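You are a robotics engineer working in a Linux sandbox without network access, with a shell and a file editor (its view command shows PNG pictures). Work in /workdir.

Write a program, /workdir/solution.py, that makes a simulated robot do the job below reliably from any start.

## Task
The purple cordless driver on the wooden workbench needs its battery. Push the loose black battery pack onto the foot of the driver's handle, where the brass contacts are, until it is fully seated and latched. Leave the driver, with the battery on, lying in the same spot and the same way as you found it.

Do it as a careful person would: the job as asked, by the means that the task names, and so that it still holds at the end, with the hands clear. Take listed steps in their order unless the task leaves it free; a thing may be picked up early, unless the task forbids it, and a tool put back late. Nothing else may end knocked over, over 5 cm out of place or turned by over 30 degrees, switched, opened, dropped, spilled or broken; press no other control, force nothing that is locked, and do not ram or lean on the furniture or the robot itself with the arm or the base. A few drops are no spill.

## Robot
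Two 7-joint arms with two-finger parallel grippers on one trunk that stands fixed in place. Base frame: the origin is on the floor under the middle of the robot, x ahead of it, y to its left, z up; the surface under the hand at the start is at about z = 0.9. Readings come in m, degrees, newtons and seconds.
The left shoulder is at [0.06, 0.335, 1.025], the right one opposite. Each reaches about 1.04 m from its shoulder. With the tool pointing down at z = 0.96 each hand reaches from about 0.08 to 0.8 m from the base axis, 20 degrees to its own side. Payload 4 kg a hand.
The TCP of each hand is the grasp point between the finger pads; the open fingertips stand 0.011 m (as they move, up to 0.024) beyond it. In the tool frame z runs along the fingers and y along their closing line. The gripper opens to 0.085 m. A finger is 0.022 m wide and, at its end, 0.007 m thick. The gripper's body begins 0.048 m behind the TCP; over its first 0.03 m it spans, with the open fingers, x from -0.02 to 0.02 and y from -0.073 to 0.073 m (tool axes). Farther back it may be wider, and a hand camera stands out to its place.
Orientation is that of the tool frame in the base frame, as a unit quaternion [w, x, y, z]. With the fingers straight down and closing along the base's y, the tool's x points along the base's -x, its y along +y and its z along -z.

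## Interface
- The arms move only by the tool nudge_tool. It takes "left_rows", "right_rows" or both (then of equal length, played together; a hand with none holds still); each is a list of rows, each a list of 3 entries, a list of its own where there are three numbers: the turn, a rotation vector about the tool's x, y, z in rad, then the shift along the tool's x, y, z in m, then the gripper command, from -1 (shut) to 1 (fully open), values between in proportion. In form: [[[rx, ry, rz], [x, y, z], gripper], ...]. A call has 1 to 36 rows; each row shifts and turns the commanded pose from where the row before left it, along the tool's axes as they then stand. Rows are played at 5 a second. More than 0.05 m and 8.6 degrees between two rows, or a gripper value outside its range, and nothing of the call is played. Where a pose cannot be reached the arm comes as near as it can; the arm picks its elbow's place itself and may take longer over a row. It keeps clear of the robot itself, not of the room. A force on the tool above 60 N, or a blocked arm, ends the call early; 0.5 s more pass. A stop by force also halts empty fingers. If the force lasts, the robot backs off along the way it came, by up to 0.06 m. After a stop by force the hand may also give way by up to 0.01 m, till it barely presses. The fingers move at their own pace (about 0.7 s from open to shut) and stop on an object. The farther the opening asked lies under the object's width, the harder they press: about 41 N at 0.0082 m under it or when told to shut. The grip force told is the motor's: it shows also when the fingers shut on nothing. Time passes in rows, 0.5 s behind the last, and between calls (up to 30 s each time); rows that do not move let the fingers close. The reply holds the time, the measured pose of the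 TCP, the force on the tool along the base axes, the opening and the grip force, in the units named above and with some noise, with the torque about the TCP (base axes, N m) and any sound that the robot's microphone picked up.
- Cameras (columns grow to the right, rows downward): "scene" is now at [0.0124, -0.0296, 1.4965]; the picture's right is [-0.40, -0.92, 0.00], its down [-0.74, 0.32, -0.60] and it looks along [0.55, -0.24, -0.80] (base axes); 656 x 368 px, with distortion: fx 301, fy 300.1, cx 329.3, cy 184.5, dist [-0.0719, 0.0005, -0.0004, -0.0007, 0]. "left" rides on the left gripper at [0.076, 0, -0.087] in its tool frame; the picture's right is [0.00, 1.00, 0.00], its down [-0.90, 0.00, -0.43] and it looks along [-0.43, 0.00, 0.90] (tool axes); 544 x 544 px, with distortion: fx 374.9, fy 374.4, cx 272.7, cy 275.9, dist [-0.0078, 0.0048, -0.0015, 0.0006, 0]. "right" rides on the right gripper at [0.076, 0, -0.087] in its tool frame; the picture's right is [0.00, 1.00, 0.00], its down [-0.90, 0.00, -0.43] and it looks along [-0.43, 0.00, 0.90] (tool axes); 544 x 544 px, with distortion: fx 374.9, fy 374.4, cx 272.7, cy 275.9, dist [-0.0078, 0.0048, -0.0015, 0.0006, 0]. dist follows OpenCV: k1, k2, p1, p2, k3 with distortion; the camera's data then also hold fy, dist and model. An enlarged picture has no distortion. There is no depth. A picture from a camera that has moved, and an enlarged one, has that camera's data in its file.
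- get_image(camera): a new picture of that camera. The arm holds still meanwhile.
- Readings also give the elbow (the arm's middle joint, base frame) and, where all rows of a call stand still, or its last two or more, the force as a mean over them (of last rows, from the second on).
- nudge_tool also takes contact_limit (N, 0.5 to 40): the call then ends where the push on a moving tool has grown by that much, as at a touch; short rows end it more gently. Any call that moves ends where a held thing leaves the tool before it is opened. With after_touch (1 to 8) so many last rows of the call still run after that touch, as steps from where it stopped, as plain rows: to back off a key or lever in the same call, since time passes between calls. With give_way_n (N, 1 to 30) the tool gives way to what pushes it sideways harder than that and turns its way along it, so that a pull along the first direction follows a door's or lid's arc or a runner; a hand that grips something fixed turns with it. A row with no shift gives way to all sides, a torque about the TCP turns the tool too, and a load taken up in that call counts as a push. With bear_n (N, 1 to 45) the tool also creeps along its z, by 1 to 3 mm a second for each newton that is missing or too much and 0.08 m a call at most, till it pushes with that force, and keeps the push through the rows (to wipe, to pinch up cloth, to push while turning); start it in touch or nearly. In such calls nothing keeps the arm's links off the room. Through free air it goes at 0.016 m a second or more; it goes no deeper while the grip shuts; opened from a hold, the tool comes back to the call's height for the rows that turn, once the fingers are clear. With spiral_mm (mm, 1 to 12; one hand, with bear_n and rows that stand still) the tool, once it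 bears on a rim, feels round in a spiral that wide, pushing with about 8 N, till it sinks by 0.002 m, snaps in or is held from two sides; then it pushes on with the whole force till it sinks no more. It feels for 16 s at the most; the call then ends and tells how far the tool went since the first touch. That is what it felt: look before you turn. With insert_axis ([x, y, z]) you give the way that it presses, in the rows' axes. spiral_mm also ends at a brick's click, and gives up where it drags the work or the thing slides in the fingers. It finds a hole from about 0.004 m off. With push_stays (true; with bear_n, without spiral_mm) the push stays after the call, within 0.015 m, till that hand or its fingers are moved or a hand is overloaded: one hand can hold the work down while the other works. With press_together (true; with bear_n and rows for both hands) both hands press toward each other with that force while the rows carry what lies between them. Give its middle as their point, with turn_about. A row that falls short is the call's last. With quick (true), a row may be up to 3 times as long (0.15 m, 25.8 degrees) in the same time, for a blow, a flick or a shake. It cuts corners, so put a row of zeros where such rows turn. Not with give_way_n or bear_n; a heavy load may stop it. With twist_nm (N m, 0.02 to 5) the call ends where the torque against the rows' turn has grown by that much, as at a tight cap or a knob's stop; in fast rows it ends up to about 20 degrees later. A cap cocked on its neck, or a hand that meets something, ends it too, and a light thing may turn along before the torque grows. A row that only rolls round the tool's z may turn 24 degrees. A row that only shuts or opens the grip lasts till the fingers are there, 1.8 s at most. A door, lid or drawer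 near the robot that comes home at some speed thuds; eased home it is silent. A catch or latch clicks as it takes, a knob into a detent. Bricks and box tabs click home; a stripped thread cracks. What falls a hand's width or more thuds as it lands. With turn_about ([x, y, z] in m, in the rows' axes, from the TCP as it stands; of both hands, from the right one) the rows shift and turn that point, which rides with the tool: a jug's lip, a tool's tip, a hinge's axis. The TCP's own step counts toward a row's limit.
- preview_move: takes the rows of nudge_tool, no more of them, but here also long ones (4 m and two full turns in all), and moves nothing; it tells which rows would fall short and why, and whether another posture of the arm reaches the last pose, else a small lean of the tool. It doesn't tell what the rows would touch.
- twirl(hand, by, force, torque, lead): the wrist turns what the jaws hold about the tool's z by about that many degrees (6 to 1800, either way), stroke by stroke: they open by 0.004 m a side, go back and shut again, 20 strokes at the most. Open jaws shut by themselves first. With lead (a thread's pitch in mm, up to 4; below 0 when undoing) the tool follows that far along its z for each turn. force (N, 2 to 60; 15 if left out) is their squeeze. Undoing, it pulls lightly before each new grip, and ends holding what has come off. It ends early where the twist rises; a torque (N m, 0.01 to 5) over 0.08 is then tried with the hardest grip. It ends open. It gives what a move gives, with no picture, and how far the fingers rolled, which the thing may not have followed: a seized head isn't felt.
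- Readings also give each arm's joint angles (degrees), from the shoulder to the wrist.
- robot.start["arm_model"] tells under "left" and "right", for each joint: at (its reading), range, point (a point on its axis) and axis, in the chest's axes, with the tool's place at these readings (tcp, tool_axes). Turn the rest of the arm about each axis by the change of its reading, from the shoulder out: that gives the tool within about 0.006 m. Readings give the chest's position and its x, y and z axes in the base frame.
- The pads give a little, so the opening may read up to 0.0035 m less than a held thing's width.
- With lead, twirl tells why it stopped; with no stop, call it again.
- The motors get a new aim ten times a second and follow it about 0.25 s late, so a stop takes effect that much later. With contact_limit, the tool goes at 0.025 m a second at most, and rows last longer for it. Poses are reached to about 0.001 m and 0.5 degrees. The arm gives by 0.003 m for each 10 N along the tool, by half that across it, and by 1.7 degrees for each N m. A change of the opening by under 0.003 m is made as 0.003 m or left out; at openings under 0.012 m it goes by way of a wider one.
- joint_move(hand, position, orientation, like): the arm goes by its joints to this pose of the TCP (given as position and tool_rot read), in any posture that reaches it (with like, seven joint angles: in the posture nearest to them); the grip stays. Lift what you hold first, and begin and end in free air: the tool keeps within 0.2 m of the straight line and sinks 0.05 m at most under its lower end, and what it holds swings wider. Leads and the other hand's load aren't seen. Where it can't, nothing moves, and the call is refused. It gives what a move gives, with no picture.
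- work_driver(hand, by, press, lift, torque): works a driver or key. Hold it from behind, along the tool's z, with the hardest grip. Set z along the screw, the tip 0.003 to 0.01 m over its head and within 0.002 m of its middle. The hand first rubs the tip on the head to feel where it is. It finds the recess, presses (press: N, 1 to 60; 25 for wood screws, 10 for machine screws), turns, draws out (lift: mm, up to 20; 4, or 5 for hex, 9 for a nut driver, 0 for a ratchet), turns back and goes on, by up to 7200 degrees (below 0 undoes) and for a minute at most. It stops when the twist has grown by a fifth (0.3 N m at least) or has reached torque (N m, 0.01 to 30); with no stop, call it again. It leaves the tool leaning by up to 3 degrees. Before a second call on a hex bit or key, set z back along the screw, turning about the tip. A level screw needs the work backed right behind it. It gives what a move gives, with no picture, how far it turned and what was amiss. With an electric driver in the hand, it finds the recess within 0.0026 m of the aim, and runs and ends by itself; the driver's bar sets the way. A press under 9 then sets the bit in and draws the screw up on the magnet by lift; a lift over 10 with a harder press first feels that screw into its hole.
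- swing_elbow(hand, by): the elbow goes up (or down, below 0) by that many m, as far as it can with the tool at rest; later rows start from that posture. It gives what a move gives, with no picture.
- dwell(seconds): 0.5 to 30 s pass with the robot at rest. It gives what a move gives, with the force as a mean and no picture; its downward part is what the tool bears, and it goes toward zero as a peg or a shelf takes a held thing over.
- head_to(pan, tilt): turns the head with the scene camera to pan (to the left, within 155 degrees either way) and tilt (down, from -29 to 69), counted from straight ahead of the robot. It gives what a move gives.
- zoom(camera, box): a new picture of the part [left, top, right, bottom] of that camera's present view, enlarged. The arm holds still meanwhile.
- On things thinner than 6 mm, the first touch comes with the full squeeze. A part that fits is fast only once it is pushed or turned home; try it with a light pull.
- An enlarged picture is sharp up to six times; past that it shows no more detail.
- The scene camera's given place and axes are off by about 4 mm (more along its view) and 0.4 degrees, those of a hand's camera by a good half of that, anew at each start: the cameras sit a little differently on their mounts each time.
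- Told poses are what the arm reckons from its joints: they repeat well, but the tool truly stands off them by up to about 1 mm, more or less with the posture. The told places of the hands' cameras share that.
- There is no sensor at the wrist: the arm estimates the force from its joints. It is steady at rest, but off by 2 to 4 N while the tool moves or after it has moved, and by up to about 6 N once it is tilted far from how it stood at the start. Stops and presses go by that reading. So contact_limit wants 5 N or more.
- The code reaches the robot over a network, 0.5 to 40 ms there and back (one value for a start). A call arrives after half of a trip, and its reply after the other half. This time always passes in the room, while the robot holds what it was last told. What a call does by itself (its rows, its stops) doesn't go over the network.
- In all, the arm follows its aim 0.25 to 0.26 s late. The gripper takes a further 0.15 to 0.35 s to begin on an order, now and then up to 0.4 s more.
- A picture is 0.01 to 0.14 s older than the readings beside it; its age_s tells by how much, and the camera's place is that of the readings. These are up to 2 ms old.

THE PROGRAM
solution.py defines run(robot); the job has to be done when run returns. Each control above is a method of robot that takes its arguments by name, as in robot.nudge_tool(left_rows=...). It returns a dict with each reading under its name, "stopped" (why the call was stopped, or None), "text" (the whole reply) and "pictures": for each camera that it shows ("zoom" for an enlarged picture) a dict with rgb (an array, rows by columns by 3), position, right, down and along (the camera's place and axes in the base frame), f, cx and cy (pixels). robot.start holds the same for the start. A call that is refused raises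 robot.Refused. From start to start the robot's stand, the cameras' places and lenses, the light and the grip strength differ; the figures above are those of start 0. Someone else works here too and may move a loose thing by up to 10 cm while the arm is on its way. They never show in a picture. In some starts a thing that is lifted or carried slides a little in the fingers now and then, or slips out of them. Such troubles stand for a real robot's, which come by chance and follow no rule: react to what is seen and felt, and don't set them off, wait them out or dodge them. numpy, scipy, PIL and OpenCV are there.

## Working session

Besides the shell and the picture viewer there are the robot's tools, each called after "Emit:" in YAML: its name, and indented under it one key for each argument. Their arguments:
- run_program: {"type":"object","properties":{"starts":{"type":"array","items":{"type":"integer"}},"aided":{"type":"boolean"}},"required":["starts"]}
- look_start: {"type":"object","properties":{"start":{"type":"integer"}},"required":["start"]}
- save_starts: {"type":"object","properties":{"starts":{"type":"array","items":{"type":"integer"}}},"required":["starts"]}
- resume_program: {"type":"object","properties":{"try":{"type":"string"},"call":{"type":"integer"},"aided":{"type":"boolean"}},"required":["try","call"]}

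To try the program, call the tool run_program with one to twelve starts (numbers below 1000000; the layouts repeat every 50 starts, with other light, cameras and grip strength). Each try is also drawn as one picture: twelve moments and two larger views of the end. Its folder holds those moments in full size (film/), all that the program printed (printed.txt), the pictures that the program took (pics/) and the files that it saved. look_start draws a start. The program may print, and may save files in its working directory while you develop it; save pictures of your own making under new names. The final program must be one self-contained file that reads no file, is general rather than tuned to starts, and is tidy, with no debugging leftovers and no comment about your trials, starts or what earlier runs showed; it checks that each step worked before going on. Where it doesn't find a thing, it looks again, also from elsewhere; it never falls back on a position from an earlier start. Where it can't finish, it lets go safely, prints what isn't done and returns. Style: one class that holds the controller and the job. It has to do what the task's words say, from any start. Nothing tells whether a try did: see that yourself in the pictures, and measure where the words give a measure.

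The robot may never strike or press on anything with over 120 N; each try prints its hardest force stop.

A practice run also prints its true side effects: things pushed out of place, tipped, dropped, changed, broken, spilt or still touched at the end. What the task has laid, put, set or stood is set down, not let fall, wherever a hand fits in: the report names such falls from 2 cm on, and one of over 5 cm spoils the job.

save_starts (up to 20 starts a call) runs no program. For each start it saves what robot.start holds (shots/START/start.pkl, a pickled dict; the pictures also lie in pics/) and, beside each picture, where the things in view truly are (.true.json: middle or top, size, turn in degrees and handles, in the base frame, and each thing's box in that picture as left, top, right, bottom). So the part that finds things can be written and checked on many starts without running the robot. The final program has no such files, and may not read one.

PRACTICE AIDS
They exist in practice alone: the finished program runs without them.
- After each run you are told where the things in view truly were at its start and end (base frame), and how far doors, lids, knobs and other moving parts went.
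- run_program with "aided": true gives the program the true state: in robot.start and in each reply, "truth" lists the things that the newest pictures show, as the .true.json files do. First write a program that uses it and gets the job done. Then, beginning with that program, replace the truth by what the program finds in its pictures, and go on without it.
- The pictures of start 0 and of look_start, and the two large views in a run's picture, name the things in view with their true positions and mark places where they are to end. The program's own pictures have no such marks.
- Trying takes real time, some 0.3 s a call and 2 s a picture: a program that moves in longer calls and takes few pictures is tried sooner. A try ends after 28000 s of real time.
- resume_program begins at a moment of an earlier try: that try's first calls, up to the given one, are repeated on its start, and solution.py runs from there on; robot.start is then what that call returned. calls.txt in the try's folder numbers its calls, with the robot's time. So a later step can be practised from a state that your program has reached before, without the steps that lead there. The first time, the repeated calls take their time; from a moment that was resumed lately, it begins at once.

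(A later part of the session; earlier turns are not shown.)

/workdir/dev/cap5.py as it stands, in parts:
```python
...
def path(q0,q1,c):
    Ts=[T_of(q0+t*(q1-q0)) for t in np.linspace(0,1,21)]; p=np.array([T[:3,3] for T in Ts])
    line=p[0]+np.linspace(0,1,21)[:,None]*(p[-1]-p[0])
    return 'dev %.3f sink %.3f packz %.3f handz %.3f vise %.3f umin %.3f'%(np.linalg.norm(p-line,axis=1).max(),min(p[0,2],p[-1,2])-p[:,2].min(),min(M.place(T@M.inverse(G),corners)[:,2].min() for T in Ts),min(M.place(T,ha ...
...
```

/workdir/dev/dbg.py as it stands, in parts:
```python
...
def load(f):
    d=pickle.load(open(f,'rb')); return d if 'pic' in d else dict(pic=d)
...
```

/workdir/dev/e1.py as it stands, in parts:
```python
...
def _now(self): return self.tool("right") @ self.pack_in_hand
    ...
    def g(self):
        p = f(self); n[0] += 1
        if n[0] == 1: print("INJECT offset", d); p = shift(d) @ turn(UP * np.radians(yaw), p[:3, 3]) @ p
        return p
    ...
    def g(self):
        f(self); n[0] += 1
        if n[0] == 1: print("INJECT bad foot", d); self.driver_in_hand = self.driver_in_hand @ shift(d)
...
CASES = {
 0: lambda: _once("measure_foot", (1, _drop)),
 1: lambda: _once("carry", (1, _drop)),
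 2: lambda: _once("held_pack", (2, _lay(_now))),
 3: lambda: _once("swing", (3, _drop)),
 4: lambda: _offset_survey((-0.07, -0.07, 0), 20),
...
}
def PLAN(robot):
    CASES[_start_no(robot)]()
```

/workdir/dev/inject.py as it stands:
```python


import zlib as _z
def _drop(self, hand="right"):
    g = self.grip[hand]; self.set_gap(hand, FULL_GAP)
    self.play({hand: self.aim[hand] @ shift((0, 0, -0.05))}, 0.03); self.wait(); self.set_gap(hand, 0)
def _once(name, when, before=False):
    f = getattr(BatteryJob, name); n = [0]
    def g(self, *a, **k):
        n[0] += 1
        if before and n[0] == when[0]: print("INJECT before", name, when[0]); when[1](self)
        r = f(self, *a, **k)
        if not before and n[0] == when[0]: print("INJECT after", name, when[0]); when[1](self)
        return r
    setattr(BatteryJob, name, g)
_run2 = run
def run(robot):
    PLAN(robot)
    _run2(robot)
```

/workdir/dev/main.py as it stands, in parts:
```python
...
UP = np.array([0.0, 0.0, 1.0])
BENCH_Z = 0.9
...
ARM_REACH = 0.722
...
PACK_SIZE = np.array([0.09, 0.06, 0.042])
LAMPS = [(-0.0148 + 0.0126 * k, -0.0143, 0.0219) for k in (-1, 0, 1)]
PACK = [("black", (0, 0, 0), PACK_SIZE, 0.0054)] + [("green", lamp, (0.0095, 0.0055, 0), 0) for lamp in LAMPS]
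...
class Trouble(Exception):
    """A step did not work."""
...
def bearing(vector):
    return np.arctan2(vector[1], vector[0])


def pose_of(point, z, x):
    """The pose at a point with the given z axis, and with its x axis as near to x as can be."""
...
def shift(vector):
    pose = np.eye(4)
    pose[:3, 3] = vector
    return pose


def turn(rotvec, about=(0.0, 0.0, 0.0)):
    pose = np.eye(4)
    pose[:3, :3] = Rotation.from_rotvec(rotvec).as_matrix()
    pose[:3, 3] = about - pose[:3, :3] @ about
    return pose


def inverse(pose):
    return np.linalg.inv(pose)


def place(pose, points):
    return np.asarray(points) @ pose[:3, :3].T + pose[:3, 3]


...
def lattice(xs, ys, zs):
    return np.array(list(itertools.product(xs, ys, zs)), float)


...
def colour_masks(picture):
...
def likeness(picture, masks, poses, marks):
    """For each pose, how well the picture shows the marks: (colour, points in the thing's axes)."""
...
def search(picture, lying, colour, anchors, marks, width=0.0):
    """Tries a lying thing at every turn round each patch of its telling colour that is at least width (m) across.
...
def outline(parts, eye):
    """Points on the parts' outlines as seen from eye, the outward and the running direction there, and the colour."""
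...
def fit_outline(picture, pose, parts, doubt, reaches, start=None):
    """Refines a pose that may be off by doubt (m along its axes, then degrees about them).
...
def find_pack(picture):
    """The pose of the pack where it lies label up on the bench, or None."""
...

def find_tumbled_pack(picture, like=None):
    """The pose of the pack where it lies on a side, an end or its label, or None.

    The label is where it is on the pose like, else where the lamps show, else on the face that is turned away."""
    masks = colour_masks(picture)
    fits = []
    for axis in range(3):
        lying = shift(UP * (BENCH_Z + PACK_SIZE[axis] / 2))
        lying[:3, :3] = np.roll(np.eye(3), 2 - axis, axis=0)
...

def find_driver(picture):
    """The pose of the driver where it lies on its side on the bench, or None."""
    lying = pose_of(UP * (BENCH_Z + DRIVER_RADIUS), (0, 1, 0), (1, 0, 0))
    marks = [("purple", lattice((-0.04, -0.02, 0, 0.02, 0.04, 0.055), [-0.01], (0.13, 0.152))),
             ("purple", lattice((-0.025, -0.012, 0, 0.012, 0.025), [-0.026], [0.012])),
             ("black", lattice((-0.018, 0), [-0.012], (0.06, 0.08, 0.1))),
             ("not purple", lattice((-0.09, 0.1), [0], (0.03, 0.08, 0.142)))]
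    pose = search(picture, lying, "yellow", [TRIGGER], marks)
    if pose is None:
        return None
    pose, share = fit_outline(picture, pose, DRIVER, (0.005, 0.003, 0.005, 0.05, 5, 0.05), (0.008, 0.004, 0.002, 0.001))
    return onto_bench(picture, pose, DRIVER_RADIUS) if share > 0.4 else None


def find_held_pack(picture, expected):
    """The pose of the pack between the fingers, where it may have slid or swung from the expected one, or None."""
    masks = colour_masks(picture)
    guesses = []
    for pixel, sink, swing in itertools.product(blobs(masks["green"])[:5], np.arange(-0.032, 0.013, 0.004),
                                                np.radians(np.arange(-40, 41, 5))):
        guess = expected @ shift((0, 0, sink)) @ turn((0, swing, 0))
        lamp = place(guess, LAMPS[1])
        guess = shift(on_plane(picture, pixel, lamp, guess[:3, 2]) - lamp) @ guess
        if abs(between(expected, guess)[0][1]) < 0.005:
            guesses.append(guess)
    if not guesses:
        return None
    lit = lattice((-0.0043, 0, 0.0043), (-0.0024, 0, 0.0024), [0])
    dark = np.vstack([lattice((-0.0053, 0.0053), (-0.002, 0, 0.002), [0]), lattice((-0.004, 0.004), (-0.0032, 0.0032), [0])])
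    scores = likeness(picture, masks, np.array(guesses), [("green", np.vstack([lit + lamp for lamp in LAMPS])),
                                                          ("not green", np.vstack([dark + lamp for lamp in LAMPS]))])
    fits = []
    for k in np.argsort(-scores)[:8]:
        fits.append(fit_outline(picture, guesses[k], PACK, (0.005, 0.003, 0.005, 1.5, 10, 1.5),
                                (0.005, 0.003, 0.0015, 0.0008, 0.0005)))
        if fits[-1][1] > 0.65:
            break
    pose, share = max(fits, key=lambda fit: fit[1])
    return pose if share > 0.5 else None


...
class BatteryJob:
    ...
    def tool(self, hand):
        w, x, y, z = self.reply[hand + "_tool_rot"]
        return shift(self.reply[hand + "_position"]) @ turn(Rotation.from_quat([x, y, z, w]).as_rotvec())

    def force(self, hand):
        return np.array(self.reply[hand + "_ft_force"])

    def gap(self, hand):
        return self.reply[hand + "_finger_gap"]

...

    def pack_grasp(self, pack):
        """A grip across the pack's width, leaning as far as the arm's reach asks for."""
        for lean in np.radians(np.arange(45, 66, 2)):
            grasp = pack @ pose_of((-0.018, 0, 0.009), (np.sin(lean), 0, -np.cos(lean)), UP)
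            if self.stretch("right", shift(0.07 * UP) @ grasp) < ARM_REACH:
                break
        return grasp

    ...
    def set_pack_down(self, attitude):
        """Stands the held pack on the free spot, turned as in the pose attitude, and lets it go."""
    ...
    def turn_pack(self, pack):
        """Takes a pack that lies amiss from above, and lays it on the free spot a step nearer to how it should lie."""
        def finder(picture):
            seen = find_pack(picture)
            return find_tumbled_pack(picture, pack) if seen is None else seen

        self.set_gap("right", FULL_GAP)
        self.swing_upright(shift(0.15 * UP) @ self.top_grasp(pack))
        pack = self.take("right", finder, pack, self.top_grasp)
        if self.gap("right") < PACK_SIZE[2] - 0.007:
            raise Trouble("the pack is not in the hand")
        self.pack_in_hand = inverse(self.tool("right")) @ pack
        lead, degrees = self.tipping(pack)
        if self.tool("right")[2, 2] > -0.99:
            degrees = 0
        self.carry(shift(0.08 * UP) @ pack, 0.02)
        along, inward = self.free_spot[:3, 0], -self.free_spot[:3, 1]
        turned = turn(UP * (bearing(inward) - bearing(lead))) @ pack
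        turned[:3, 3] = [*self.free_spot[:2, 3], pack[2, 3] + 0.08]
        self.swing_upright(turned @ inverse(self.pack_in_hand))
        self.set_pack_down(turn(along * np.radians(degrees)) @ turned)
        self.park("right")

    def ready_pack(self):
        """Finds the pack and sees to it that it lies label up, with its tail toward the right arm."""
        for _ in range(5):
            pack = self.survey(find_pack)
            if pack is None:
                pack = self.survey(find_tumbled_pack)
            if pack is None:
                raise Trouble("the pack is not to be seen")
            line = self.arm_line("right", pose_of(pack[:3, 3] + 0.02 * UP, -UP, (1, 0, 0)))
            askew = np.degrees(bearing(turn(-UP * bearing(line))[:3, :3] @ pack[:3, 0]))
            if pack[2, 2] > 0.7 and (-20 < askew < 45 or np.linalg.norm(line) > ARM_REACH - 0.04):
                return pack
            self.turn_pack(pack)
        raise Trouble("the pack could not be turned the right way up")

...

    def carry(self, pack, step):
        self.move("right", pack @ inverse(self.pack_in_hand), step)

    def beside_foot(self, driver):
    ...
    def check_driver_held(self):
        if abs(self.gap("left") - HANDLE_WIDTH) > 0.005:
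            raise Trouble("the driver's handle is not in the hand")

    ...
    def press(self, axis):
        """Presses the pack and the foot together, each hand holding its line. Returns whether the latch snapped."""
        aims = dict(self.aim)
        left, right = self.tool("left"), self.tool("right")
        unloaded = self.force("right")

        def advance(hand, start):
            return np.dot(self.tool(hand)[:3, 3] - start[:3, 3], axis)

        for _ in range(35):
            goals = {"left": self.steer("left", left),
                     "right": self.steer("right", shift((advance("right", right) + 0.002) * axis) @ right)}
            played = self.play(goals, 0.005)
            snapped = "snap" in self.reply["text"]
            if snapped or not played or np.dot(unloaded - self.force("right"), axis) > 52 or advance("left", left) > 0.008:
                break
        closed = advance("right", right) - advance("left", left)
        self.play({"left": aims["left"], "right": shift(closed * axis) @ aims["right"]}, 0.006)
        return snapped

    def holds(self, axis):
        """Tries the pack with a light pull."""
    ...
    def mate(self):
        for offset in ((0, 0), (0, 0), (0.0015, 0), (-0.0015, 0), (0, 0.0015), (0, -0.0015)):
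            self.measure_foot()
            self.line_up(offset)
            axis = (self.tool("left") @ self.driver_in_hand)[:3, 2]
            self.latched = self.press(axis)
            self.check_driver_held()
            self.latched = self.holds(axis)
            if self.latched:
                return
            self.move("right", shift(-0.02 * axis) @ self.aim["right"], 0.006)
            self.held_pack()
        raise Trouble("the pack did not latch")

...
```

```bash
cd /workdir; python - <<'EOF'
import re
s=open('dev/main.py').read()
a=s.index('def find_tumbled_pack'); b=s.index('def find_driver')
new='''def fit_lying_pack(picture, guess):
    """Fits a pack that lies on the same face as guess, and near it. Returns how well it stands out there, and its pose."""
    masks = colour_masks(picture)
    upright = np.abs(guess[2, :3]) > 0.7
    doubt = np.concatenate([np.where(upright, 0.0005, 0.01), np.where(upright, 15, 0.2)])
    fits = []
    for angle in np.radians(np.arange(-75, 76, 15)):
        pose, _ = fit_outline(picture, turn(UP * angle, guess[:3, 3]) @ guess, PACK[:1], doubt, (0.01, 0.005, 0.003))
        rim, outward, _, _ = outline(PACK[:1], place(inverse(pose), picture["position"]))
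        marks = [("black", rim - 0.002 * outward), ("not black", rim + 0.003 * outward)]
        fits.append((likeness(picture, masks, pose[None], marks)[0], pose))
    return max(fits, key=lambda fit: fit[0])


def find_tumbled_pack(picture):
    """The pose of the pack where it lies on a side, an end or its label, or None.

    The label is where the lamps show, else on the face that is turned away."""
    fits = []
    for axis in range(3):
        lying = shift(UP * (BENCH_Z + PACK_SIZE[axis] / 2))
        lying[:3, :3] = np.roll(np.eye(3), 2 - axis, axis=0)
        inside = lattice(*np.outer(PACK_SIZE, (-0.4, 0, 0.4)))
        ring = np.roll(lattice((-1, 0, 1), (-1, 0, 1), [0]), axis + 1, axis=1) * (PACK_SIZE / 2 + 0.035)
        marks = [("black", inside), ("not black", ring[ring.any(axis=1)])]
        guess = search(picture, lying, "black", [np.zeros(3)], marks, width=0.02)
        if guess is not None:
            fits.append(fit_lying_pack(picture, guess))
    score, pose = max(fits, key=lambda fit: fit[0], default=(0, None))
    if score < 0.6:
        return None
    flips = np.array([pose] + [pose @ turn(np.pi * axis) for axis in np.eye(3)])
    lit = likeness(picture, colour_masks(picture), flips, [("green", LAMPS)])
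    return flips[np.argmax(lit if lit.max() > 0.5 else flips[:, :3, 2] @ (pose[:3, 3] - picture["position"]))]


'''
s=s[:a]+new+s[b:]
s=s.replace('''            seen = find_pack(picture)
            return find_tumbled_pack(picture, pack) if seen is None else seen
''','''            seen = find_pack(picture)
            if seen is not None:
                return seen
            score, seen = fit_lying_pack(picture, pack)
            return seen if score > 0.5 else None
''')
s=s.replace('''        along, inward = self.free_spot[:3, 0], -self.free_spot[:3, 1]
''','''        inward = -self.free_spot[:3, 1]
''')
s=s.replace('''self.set_pack_down(turn(along * np.radians(degrees)) @ turned)''','''self.set_pack_down(turn(np.cross(inward, UP) * np.radians(degrees)) @ turned)''')
s=s.replace('''            if pack[2, 2] > 0.7 and (-20 < askew < 45 or np.linalg.norm(line) > ARM_REACH - 0.04):''','''            if pack[2, 2] > 0.7 and -25 < askew < 50:''')
s=s.replace("pose_of((-0.018, 0, 0.009), (np.sin","pose_of((-0.017, 0, 0.004), (np.sin")
s=s.replace("np.arange(-0.032, 0.013, 0.004)","np.arange(-0.036, 0.013, 0.004)")
open('dev/main.py','w').write(s)
EOF
diff <(sed -n '/^class Batt/,$p' dev/main_v4.py) <(sed -n '/^class Batt/,$p' dev/main.py); cp dev/main.py /tmp/mainT.py
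python - <<'EOF'
import sys,json,glob,numpy as np
sys.path.insert(0,'/tmp')
import mainT as M, pickle
# askew angles over all saved starts
out=[]
for f in sorted(glob.glob('/workdir/shots/*/start.pkl')):
    d=f.rsplit('/',1)[0]
    st=pickle.load(open(f,'rb'))
    T=[t for j in glob.glob(d+'/pics/*.true.json') for t in (lambda x: x if isinstance(x,list) else x.get('things',[]))(json.load(open(j))) if t['name']=='battery pack']
    if not T: continue
    t=T[0]
    sh=np.add(st['chest position'],st['arm_model']['right']['point'][1])
    c=np.array(t.get('centre') or t.get('middle'))
    out.append((round(t['yaw']-np.degrees(M.bearing(c-sh))),round(float(np.linalg.norm((c-sh)[:2])),2)))
print(len(out),sorted(set(out)))
EOF
```

```text
165c165
<             grasp = pack @ pose_of((-0.018, 0, 0.009), (np.sin(lean), 0, -np.cos(lean)), UP)
---
>             grasp = pack @ pose_of((-0.017, 0, 0.004), (np.sin(lean), 0, -np.cos(lean)), UP)
207c207,210
<             return find_tumbled_pack(picture, pack) if seen is None else seen
---
>             if seen is not None:
>                 return seen
>             score, seen = fit_lying_pack(picture, pack)
>             return seen if score > 0.5 else None
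219c222
<         along, inward = self.free_spot[:3, 0], -self.free_spot[:3, 1]
---
>         inward = -self.free_spot[:3, 1]
223c226
<         self.set_pack_down(turn(along * np.radians(degrees)) @ turned)
---
>         self.set_pack_down(turn(np.cross(inward, UP) * np.radians(degrees)) @ turned)
236c239
<             if pack[2, 2] > 0.7 and (-20 < askew < 45 or np.linalg.norm(line) > ARM_REACH - 0.04):
---
>             if pack[2, 2] > 0.7 and -25 < askew < 50:
11 [(15, 0.87), (15, 0.88), (18, 0.89), (19, 0.84)]
```

```bash
cd /workdir; cat dev/main.py dev/wrap.py dev/inject.py dev/e0.py dev/e1.py > solution.py; python -c "import ast;ast.parse(open('solution.py').read())"
```

```text
(no output)
```

Emit:
run_program:
  starts: [3,9,10,1]
  aided: true

```text
start 3: the program ran to its end; ended at 375 s after 265 calls; force stops 0; side effects: none; picture: runs/036_start3/film.png
truly, at the start (base frame, m): cordless driver middle [0.592, -0.15, 0.928], turned -135.0 degrees; driver trigger middle [0.626, -0.13, 0.928], slid to -0.0 (shut 0.0, open 0.007); weathered deck board middle [0.339, -0.438, 0.911], turned -137.0 degrees; battery pack middle [0.813, 0.035, 0.921], turned 45.0 degrees; paint brush middle [0.46, -0.474, 0.908], turned 49.0 degrees; direction switch middle [0.701, -0.178, 0.934], turned to 0.0 degrees (shut 0.0, open 56.0)
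truly, at the end (base frame, m): cordless driver middle [0.597, -0.153, 0.929], turned -135.0 degrees; battery pack middle [0.563, -0.035, 0.931], turned 45.0 degrees; driver trigger middle [0.631, -0.132, 0.929], slid to -0.0 (shut 0.0, open 0.007); direction switch middle [0.706, -0.18, 0.933], turned to 0.1 degrees (shut 0.0, open 56.0); paint brush middle [0.46, -0.474, 0.908], turned 49.0 degrees; weathered deck board middle [0.339, -0.438, 0.911], turned -137.0 degrees; heat gun middle [0.771, -0.485, 0.935], turned 35.0 degrees; scaled hose barb middle [0.884, -0.078, 0.922], turned 45.0 degrees; heat gun cord middle [0.844, -0.398, 0.91]; ultrasonic bath power button middle [0.917, -0.245, 0.926], slid to -0.0 (shut 0.0, open 0.002); scaled return nozzle middle [0.955, -0.007, 0.914], turned 45.0 degrees; word dial middle [0.562, -0.711, 0.995], turned to 0.0 degrees (shut 0.0, open 140.0); ultrasonic bath timer knob middle [0.956, -0.198, 0.932], turned to 0.0 degrees (shut 0.0, open 270.0)
truly, parts that move: driver trigger slides from 0 (shut) to 7 (open) mm: -0 at the start, -0 to -0 on the way, -0 at the end; direction switch turns from 0 (shut) to 56 (open) degrees: 0 at the start, 0 to 0.1 on the way, 0.1 at the end; word dial turns from 0 (shut) to 140 (open) degrees: 0 at the start, 0 to 0 on the way, 0 at the end; heat gun switch turns from 0 (shut) to 56 (open) degrees: -0 at the start, -0 to -0 on the way, -0 at the end; print key slides from 0 (shut) to 4 (open) mm: -0 at the start, -0 to -0 on the way, -0 at the end; ultrasonic bath timer knob turns from 0 (shut) to 270 (open) degrees: 0 at the start, 0 to 0 on the way, 0 at the end; ultrasonic bath power button slides from 0 (shut) to 2 (open) mm: -0 at the start, -0 to -0 on the way, -0 at the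 end; returns drawer slides from 0 (shut) to 115 (open) mm: 0 at the start, 0 to 0 on the way, 0 at the end
INJECT after swing 3
Letting go, because the pack does not sit right in the hand
PRESS snap [18.4, 20.7]
Done: the pack is latched and the driver lies as it was found.

start 9: the program ran to its end; ended at 299 s after 292 calls; force stops 0; side effects: battery on the floor; picture: runs/036_start9/film.png
truly, at the start (base frame, m): cordless driver middle [0.627, -0.115, 0.928], turned -135.0 degrees; weathered deck board middle [0.375, -0.403, 0.911], turned -137.0 degrees; driver trigger middle [0.661, -0.094, 0.928], slid to -0.0 (shut 0.0, open 0.007); paint brush middle [0.495, -0.439, 0.908], turned 49.0 degrees
truly, at the end (base frame, m): cordless driver middle [0.626, -0.117, 0.928], turned -135.0 degrees; weathered deck board middle [0.375, -0.403, 0.911], turned -137.0 degrees; paint brush middle [0.495, -0.439, 0.908], turned 49.0 degrees; print key middle [0.521, -0.702, 0.989], slid to -0.0 (shut 0.0, open 0.004); word dial middle [0.597, -0.675, 0.995], turned to 0.0 degrees (shut 0.0, open 140.0); tin of deck wax middle [0.339, -0.679, 0.925], turned -135.0 degrees; heat gun switch middle [0.76, -0.422, 0.981], turned to -0.0 degrees (shut 0.0, open 56.0); tag printer middle [0.557, -0.67, 0.948], turned -135.0 degrees; heat gun middle [0.807, -0.45, 0.935], turned 35.0 degrees; driver trigger middle [0.66, -0.096, 0.928], slid to -0.0 (shut 0.0, open 0.007)
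truly, parts that move: driver trigger slides from 0 (shut) to 7 (open) mm: -0 at the start, -0 to -0 on the way, -0 at the end; word dial turns from 0 (shut) to 140 (open) degrees: 0 at the start, 0 to 0 on the way, 0 at the end; print key slides from 0 (shut) to 4 (open) mm: -0 at the start, -0 to -0 on the way, -0 at the end; heat gun switch turns from 0 (shut) to 56 (open) degrees: -0 at the start, -0 to -0 on the way, -0 at the end; direction switch turns from 0 (shut) to 56 (open) degrees: 0 at the start, 0 to 0.1 on the way, 0.1 at the end; ultrasonic bath timer knob turns from 0 (shut) to 270 (open) degrees: 0 at the start, 0 to 0 on the way, 0 at the end; ultrasonic bath power button slides from 0 (shut) to 2 (open) mm: -0 at the start, -0 to -0 on the way, -0 at the end
INJECT after line_up 1
PRESS NONE 13.1
NOT HOLDING
Letting go, because the pack does not sit right in the hand
Letting go, because the pack is not to be seen
Letting go, because the pack is not to be seen
Letting go, because the pack is not to be seen
Letting go, because the pack is not to be seen
Not done: the pack is not latched.

start 10: the program ran to its end; ended at 206 s after 138 calls; force stops 0; side effects: none; picture: runs/036_start10/film.png
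truly, at the start (base frame, m): cordless driver middle [0.592, -0.08, 0.928], turned -135.0 degrees; weathered deck board middle [0.339, -0.368, 0.911], turned -137.0 degrees; driver trigger middle [0.626, -0.059, 0.928], slid to -0.0 (shut 0.0, open 0.007); paint brush middle [0.46, -0.403, 0.908], turned 49.0 degrees; direction switch middle [0.701, -0.107, 0.934], turned to 0.0 degrees (shut 0.0, open 56.0); battery pack middle [0.813, 0.106, 0.921], turned 45.0 degrees
truly, at the end (base frame, m): cordless driver middle [0.583, -0.077, 0.929], turned -134.0 degrees; battery pack middle [0.549, 0.04, 0.93], turned 46.0 degrees; driver trigger middle [0.617, -0.056, 0.929], slid to -0.0 (shut 0.0, open 0.007); direction switch middle [0.692, -0.103, 0.933], turned to 0.1 degrees (shut 0.0, open 56.0); paint brush middle [0.46, -0.403, 0.908], turned 49.0 degrees; weathered deck board middle [0.339, -0.368, 0.911], turned -137.0 degrees; heat gun middle [0.771, -0.415, 0.935], turned 35.0 degrees; scaled hose barb middle [0.884, -0.007, 0.922], turned 45.0 degrees; heat gun cord middle [0.842, -0.326, 0.91]; ultrasonic bath power button middle [0.917, -0.174, 0.926], slid to -0.0 (shut 0.0, open 0.002); scaled return nozzle middle [0.955, 0.063, 0.914], turned 45.0 degrees; ultrasonic bath timer knob middle [0.956, -0.127, 0.932], turned to 0.0 degrees (shut 0.0, open 270.0)
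truly, parts that move: driver trigger slides from 0 (shut) to 7 (open) mm: -0 at the start, -0 to -0 on the way, -0 at the end; direction switch turns from 0 (shut) to 56 (open) degrees: 0 at the start, 0 to 0.1 on the way, 0.1 at the end; print key slides from 0 (shut) to 4 (open) mm: -0 at the start, -0 to -0 on the way, -0 at the end; word dial turns from 0 (shut) to 140 (open) degrees: 0 at the start, 0 to 0 on the way, 0 at the end; heat gun switch turns from 0 (shut) to 56 (open) degrees: -0 at the start, -0 to -0 on the way, -0 at the end; ultrasonic bath timer knob turns from 0 (shut) to 270 (open) degrees: 0 at the start, 0 to 0 on the way, 0 at the end; ultrasonic bath power button slides from 0 (shut) to 2 (open) mm: -0 at the start, -0 to -0 on the way, -0 at the end; returns drawer slides from 0 (shut) to 115 (open) mm: 0 at the start, 0 to 0 on the way, 0 at the end
INJECT after swing 4
Letting go, because the pack does not sit right in the hand
SLID [-0.4  1.7  2.5] [-0.5  0.2 -0.2]
PRESS snap [27.7, 30.4]
Done: the pack is latched and the driver lies as it was found.

start 1: the program ran to its end; ended at 172 s after 121 calls; force stops 0; side effects: none; picture: runs/036_start1/film.png
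truly, at the start (base frame, m): cordless driver middle [0.663, -0.08, 0.928], turned -135.0 degrees; weathered deck board middle [0.41, -0.368, 0.911], turned -137.0 degrees; paint brush middle [0.53, -0.403, 0.908], turned 49.0 degrees; driver trigger middle [0.697, -0.059, 0.928], slid to -0.0 (shut 0.0, open 0.007)
truly, at the end (base frame, m): cordless driver middle [0.661, -0.073, 0.929], turned -135.0 degrees; battery pack middle [0.627, 0.045, 0.93], turned 45.0 degrees; driver trigger middle [0.695, -0.052, 0.929], slid to -0.0 (shut 0.0, open 0.007); direction switch middle [0.77, -0.1, 0.933], turned to 0.1 degrees (shut 0.0, open 56.0); paint brush middle [0.53, -0.403, 0.908], turned 49.0 degrees; heat gun middle [0.842, -0.415, 0.935], turned 35.0 degrees; weathered deck board middle [0.41, -0.368, 0.911], turned -137.0 degrees; heat gun cord middle [0.913, -0.326, 0.91]; scaled hose barb middle [0.955, -0.007, 0.922], turned 45.0 degrees; ultrasonic bath power button middle [0.988, -0.174, 0.926], slid to -0.0 (shut 0.0, open 0.002); scaled return nozzle middle [1.025, 0.063, 0.914], turned 45.0 degrees; ultrasonic bath timer knob middle [1.027, -0.127, 0.932], turned to 0.0 degrees (shut 0.0, open 270.0); tag printer middle [0.592, -0.635, 0.948], turned -135.0 degrees
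truly, parts that move: driver trigger slides from 0 (shut) to 7 (open) mm: -0 at the start, -0 to -0 on the way, -0 at the end; print key slides from 0 (shut) to 4 (open) mm: -0 at the start, -0 to -0 on the way, -0 at the end; word dial turns from 0 (shut) to 140 (open) degrees: 0 at the start, 0 to 0 on the way, 0 at the end; heat gun switch turns from 0 (shut) to 56 (open) degrees: -0 at the start, -0 to -0 on the way, -0 at the end; vice jaw slides from 0 (shut) to 80 (open) mm: -0 at the start, -0 to -0 on the way, -0 at the end; direction switch turns from 0 (shut) to 56 (open) degrees: 0 at the start, 0 to 0.1 on the way, 0.1 at the end; ultrasonic bath timer knob turns from 0 (shut) to 270 (open) degrees: 0 at the start, 0 to 0 on the way, 0 at the end; ultrasonic bath power button slides from 0 (shut) to 2 (open) mm: -0 at the start, -0 to -0 on the way, -0 at the end
INJECT after carry 1
Letting go, because the pack does not sit right in the hand
SLID [ 0.1 -4.8  2.4] [-0.7 -0.3  0.2]
SLID [ 0.4 -0.7 -3.4] [-0.6  1.8 -0.5]
SLID [ 0.4  0.2 -4. ] [ 0.4  1.7 -0.2]
PRESS snap [23.8, 26.2]
Done: the pack is latched and the driver lies as it was found.
```

```bash
cd /workdir; grep -v "fit \|      F " runs/036_start9/log.txt | awk '/find_foot/{f=1} f' | head -50 | cut -c1-175; ls runs/036_start9/film
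```

```text
    find_foot (array([ 0.6044, -0.0667,  0.9628]), -80.1)
#45 73.9 r [0.557, -0.0945, 0.977] g63.2 F[-1, 1, -3] q[-29, 48, -36, 129, 57, -53, 85]  
  #47 zoom right [('cor', [0.693, -0.112, 0.942], -80.0, 75), ('bat', [0.558, -0.076, 0.976], 100.0, 74)]
    find_held_pack (array([ 0.5611, -0.075 ,  0.9745]), 99.5)
    SLID [-0.1 -0.3 -0.3] [-0.3  0.   0.1]
#48 76.7 r [0.5786, -0.0902, 0.9718] g63.2 F[-2, 0, -4] q[-28, 50, -37, 125, 59, -50, 82]  
  #50 zoom right [('cor', [0.693, -0.112, 0.942], -80.0, 75), ('bat', [0.579, -0.072, 0.971], 100.0, 74)]
    find_held_pack (array([ 0.5824, -0.0709,  0.9689]), 100.1)
    SLID [ 0.3  0.1 -0.1] [-0.1 -0.1 -0. ]
#51 79.1 r [0.5784, -0.0904, 0.9709] g85.2 F[-2, 1, -4] q[-28, 50, -37, 125, 59, -50, 82]  
#52 80.0 r [0.5506, -0.1308, 0.9804] g85.2 F[-2, 1, -1] q[-36, 47, -37, 129, 66, -52, 80]  
#54 83.3 r [0.5509, -0.131, 0.9809] g0.0 F[-2, 1, -1] q[-36, 48, -37, 129, 67, -52, 79] stopped in row 1 (right hand): the held thing left the tool; the commanded pose is now 
#55 84.0 l [0.6554, -0.0507, 0.9545] g40.0 F[0, 0, -4] q r [0.5523, -0.1314, 0.9813] g0.0 F[-2, 1, 0] q  
#56 84.8 l [0.6549, -0.0508, 0.9541] g40.0 F[-1, 1, -1] q r [0.5533, -0.1309, 0.9804] g0.0 F[-2, 0, 0] q  
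#57 85.6 l [0.6548, -0.0506, 0.9545] g40.0 F[-1, 1, -4] q r [0.5545, -0.1301, 0.9793] g0.0 F[-2, 0, 0] q  
#58 86.3 l [0.6562, -0.0503, 0.9543] g40.0 F[0, 0, -3] q r [0.5563, -0.1301, 0.9802] g0.0 F[-2, 2, 0] q  
#59 87.1 l [0.6562, -0.0502, 0.9543] g40.0 F[-1, 0, -5] q r [0.5578, -0.1294, 0.979] g0.0 F[-2, 0, 0] q  
#60 87.8 l [0.6559, -0.0501, 0.9541] g40.0 F[2, 0, -7] q r [0.5579, -0.1295, 0.979] g0.0 F[-4, 0, 0] q  
#61 88.7 l [0.6561, -0.0498, 0.9541] g40.0 F[2, 0, -7] q r [0.5584, -0.1298, 0.9791] g0.0 F[-5, 0, 1] q  
#62 89.4 l [0.657, -0.0493, 0.9539] g40.0 F[3, 2, -7] q r [0.5599, -0.1303, 0.9781] g0.0 F[-6, -1, 1] q  
#63 90.2 l [0.6573, -0.049, 0.9538] g40.0 F[4, 2, -8] q r [0.5604, -0.1295, 0.9786] g0.0 F[-7, -2, 3] q  
#64 90.9 l [0.6569, -0.0488, 0.9542] g40.0 F[8, 2, -9] q r [0.5605, -0.129, 0.9785] g0.0 F[-9, -3, 3] q  
#65 91.6 l [0.6574, -0.0488, 0.9544] g40.0 F[8, 4, -10] q r [0.5614, -0.1287, 0.9786] g0.0 F[-11, -4, 3] q  
#66 92.4 l [0.6564, -0.0489, 0.9544] g40.0 F[11, 4, -10] q r [0.5613, -0.129, 0.9778] g0.0 F[-12, -3, 4] q  
#67 93.1 l [0.6566, -0.05, 0.9549] g40.0 F[10, 6, -10] q r [0.5631, -0.1291, 0.9773] g0.0 F[-12, -4, 4] q  
#68 93.9 l [0.657, -0.0502, 0.9548] g40.0 F[11, 5, -9] q r [0.564, -0.1293, 0.9773] g0.0 F[-13, -5, 3] q  
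#69 94.6 l [0.6564, -0.0488, 0.9547] g40.0 F[10, 7, -7] q r [0.5655, -0.1284, 0.9779] g0.0 F[-9, 0, 3] q  
#70 95.5 l [0.6463, -0.0598, 0.9592] g40.0 F[-1, 1, -8] q r [0.5727, -0.127, 0.9749] g0.0 F[0, 2, -1] q  ['heard: thud, thud']
#71 96.5 l [0.653, -0.0529, 0.9556] g40.0 F[-1, -1, -7] q r [0.5738, -0.1271, 0.9753] g0.0 F[0, 2, -2] q  
#72 98.0 l [0.6556, -0.0525, 0.9567] g40.0 F[-1, 0, -9] q r [0.5749, -0.1272, 0.9742] g0.0 F[0, 1, -1] q  
#73 98.7 l [0.6561, -0.0507, 0.9552] g40.0 F[-2, 0, -7] q r [0.5763, -0.1262, 0.974] g0.0 F[-1, 0, 0] q  
#74 99.5 l [0.6556, -0.0519, 0.9553] g40.0 F[-1, 1, -8] q r [0.5773, -0.1262, 0.974] g0.0 F[-1, 1, 0] q  
#75 100.4 l [0.6557, -0.0511, 0.9556] g40.0 F[0, 1, -6] q r [0.5789, -0.1266, 0.9736] g0.0 F[0, 1, -2] q  
#76 101.1 l [0.6557, -0.0511, 0.9554] g40.0 F[0, 1, -5] q r [0.5801, -0.1259, 0.9731] g0.0 F[-1, 0, -1] q  
#77 101.9 l [0.6557, -0.0501, 0.9551] g40.0 F[-1, 0, -6] q r [0.5815, -0.1256, 0.9732] g0.0 F[0, 1, 0] q  
#78 102.6 l [0.6558, -0.0504, 0.9551] g40.0 F[-1, 0, -6] q r [0.5828, -0.1257, 0.9733] g0.0 F[-1, 2, 0] q  
#79 103.4 l [0.656, -0.0504, 0.9554] g40.0 F[-1, 0, -6] q r [0.5841, -0.1248, 0.9722] g0.0 F[0, 1, -2] q  
#80 104.1 l [0.6562, -0.0512, 0.9548] g40.0 F[0, 0, -4] q r [0.5861, -0.1248, 0.9719] g0.0 F[-1, 1, 0] q  
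#81 104.9 l [0.6554, -0.051, 0.9551] g40.0 F[0, 1, -4] q r [0.5872, -0.1248, 0.9708] g0.0 F[-1, 2, 0] q  
#82 105.6 l [0.6554, -0.0512, 0.955] g40.0 F[0, 1, -4] q r [0.5884, -0.1248, 0.9708] g0.0 F[-2, 2, 0] q  
#83 106.4 l [0.6557, -0.0508, 0.9549] g40.0 F[0, 0, -4] q r [0.5898, -0.1237, 0.9708] g0.0 F[-1, 1, 0] q  
#84 107.1 l [0.6557, -0.0507, 0.9548] g40.0 F[-1, 0, -4] q r [0.591, -0.1248, 0.9709] g0.0 F[-1, 2, 0] q  
#85 107.9 l [0.6555, -0.0506, 0.9553] g40.0 F[0, 0, -2] q r [0.5919, -0.1239, 0.9705] g0.0 F[0, 2, -1] q  
#86 108.6 l [0.656, -0.0509, 0.9553] g40.0 F[-1, 0, -2] q r [0.5937, -0.1239, 0.9696] g0.0 F[-1, 1, 0] q  
#87 109.4 l [0.6559, -0.0508, 0.955] g40.0 F[0, -1, -1] q r [0.5946, -0.1228, 0.9695] g0.0 F[0, 0, 0] q  
#88 110.1 l [0.656, -0.0505, 0.9549] g40.0 F[0, -1, -2] q r [0.5963, -0.123, 0.969] g0.0 F[-1, 1, 0] q  
#89 110.9 l [0.6552, -0.0509, 0.9548] g40.0 F[1, 0, -1] q r [0.5972, -0.1237, 0.9684] g0.0 F[-1, 0, -1] q  
#90 111.8 l [0.6546, -0.0509, 0.9549] g40.0 F[-1, 0, -6] q r [0.598, -0.1229, 0.9695] g0.0 F[0, 2, -1] q  
PRESS NONE 13.1
#91 113.0 r [0.5911, -0.1241, 0.971] g0.0 F[0, 0, -1] q[-33, 51, -37, 122, 68, -49, 77]  
00_0s.png
01_43s.png
02_90s.png
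03_148s.png
04_169s.png
05_198s.png
06_231s.png
07_241s.png
08_259s.png
09_272s.png
10_284s.png
11_299s.png
```

View /workdir/runs/036_start9/film.png

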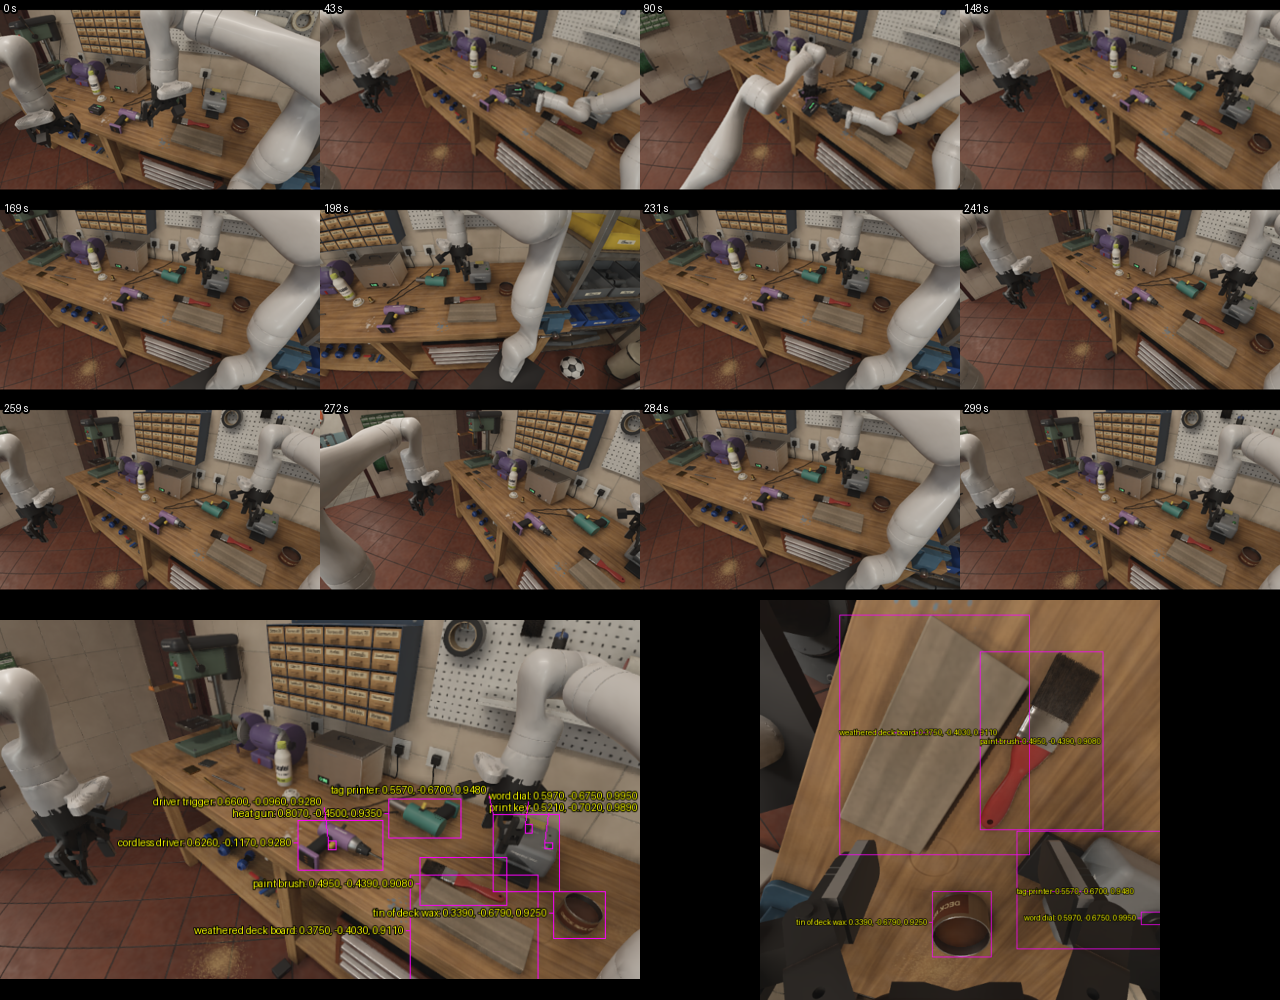

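```bash
cd /workdir; python - <<'EOF'
import glob,re,numpy as np
adv=[]
for f in sorted(glob.glob('runs/03[0-6]*/log.txt')):
    L=open(f).read().split('\n')
    P=[];G=[]
    for l in L:
        m=re.search(r' q r \[([^\]]*)\] g([\d.]+)',l)
        if m:
            P.append([float(v) for v in m.group(1).split(',')]);G.append(float(m.group(2)))
            if 'snap' in l:
                adv.append((round(1000*np.linalg.norm(np.subtract(P[-1],P[0])),1),len(P),min(G),max(G)));break
a=np.array(adv);print(len(a),a.min(0),a.max(0))
EOF
grep -n "PACK_SIZE\[2\] - 0.007\|PACK_SIZE\[1\]" dev/main.py
```

```text
24 [ 2.9  9.  59.9 59.9] [ 9.4 37.  64.8 64.8]
582:        if self.gap("right") < PACK_SIZE[2] - 0.007:
616:        if pack is None or not -0.007 < self.gap("right") - PACK_SIZE[1] < 0.012:
782:        if self.latched or self.gap("right") < PACK_SIZE[2] - 0.007:
826:        if self.pack_in_hand is not None and self.gap("right") > PACK_SIZE[2] - 0.007:
```

```bash
cd /workdir; python - <<'EOF'
s=open('dev/main.py').read()
def rep(a,b):
    global s
    assert s.count(a)==1,(s.count(a),a)
    s=s.replace(a,b)
rep('''    def pack_grasp(self, pack):
''','''    def has_pack(self):
        return self.pack_in_hand is not None and self.gap("right") > PACK_SIZE[2] - 0.007

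    def check_pack_held(self):
        if not self.has_pack():
            raise Trouble("the pack is not in the hand")

    def pack_grasp(self, pack):
''')
rep('''        if self.gap("right") < PACK_SIZE[2] - 0.007:
            raise Trouble("the pack is not in the hand")
        self.pack_in_hand = inverse(self.tool("right")) @ pack
''','''        self.pack_in_hand = inverse(self.tool("right")) @ pack
        self.check_pack_held()
''')
rep('''        if self.latched or self.gap("right") < PACK_SIZE[2] - 0.007:''','''        if self.latched or not self.has_pack():''')
rep('''        if self.pack_in_hand is not None and self.gap("right") > PACK_SIZE[2] - 0.007:
''','''        if self.has_pack():
''')
rep('''    def carry(self, pack, step):
''','''    def carry(self, pack, step):
        self.check_pack_held()
''')
rep('''        self.pack_in_hand = inverse(self.tool("right")) @ pack
        self.check_pack_held()
''','''        self.pack_in_hand = inverse(self.tool("right")) @ pack
''')
rep('''        for _ in range(35):
            goals =''','''        for _ in range(35):
            self.check_pack_held()
            self.check_driver_held()
            goals =''')
rep('''            if snapped or not played or np.dot(unloaded - self.force("right"), axis) > 52 or advance("left", left) > 0.008:
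                break
''','''            too_hard = np.dot(unloaded - self.force("right"), axis) > 52
            too_far = advance("left", left) > 0.008 or advance("right", right) > 0.02
            if snapped or too_hard or too_far or not played:
                break
''')
rep('''            self.latched = self.press(axis)
            self.check_driver_held()
            self.latched = self.holds(axis)
''','''            self.latched = self.press(axis)
            self.check_pack_held()
            self.check_driver_held()
            self.latched = self.holds(axis)
''')
open('dev/main.py','w').write(s)
EOF
python - <<'EOF'
s=open('/workdir/dev/e1.py').read()
s=s.replace('''def PLAN(robot):''','''def _att(rv):
    def f(self):
        a = _now(self); return turn(rv(a), a[:3, 3]) @ a
    return f
def _flat(self):
    a = _now(self); return a
CASES[0] = lambda: _once("held_pack", (3, _drop))
CASES[2] = lambda: _once("move", (6, _drop))
CASES[4] = lambda: _once("swing", (3, _drop))
CASES[5] = lambda: _once("swing", (4, _drop))
CASES[6] = lambda: _once("take_driver", (1, _drop))
def PLAN(robot):''')
open('/workdir/dev/e1.py','w').write(s)
EOF
cd /workdir; cat dev/main.py dev/wrap.py dev/inject.py dev/e0.py dev/e1.py > solution.py; python -c "import ast;ast.parse(open('solution.py').read())"; grep "zoom scene" runs/036_start3/log.txt | grep -o "('bat.*" | uniq;  grep "find_tumbled_pack (" runs/036_start3/log.txt
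```

```text
('bat', [0.512, -0.184, 0.921], -45.0, 180)]
('bat', [0.515, -0.202, 0.945], 156.0, 90)]
('bat', [0.498, -0.17, 0.921], -44.0, 0)]
('bat', [0.512, -0.188, 0.921], 45.0, 0)]
    find_tumbled_pack (array([ 0.7763, -0.2172,  0.9208]), 57.7)
    find_tumbled_pack (array([ 0.5104, -0.1869,  0.9213]), 134.3)
    find_tumbled_pack (array([ 0.5139, -0.2041,  0.9448]), -65.5)
```

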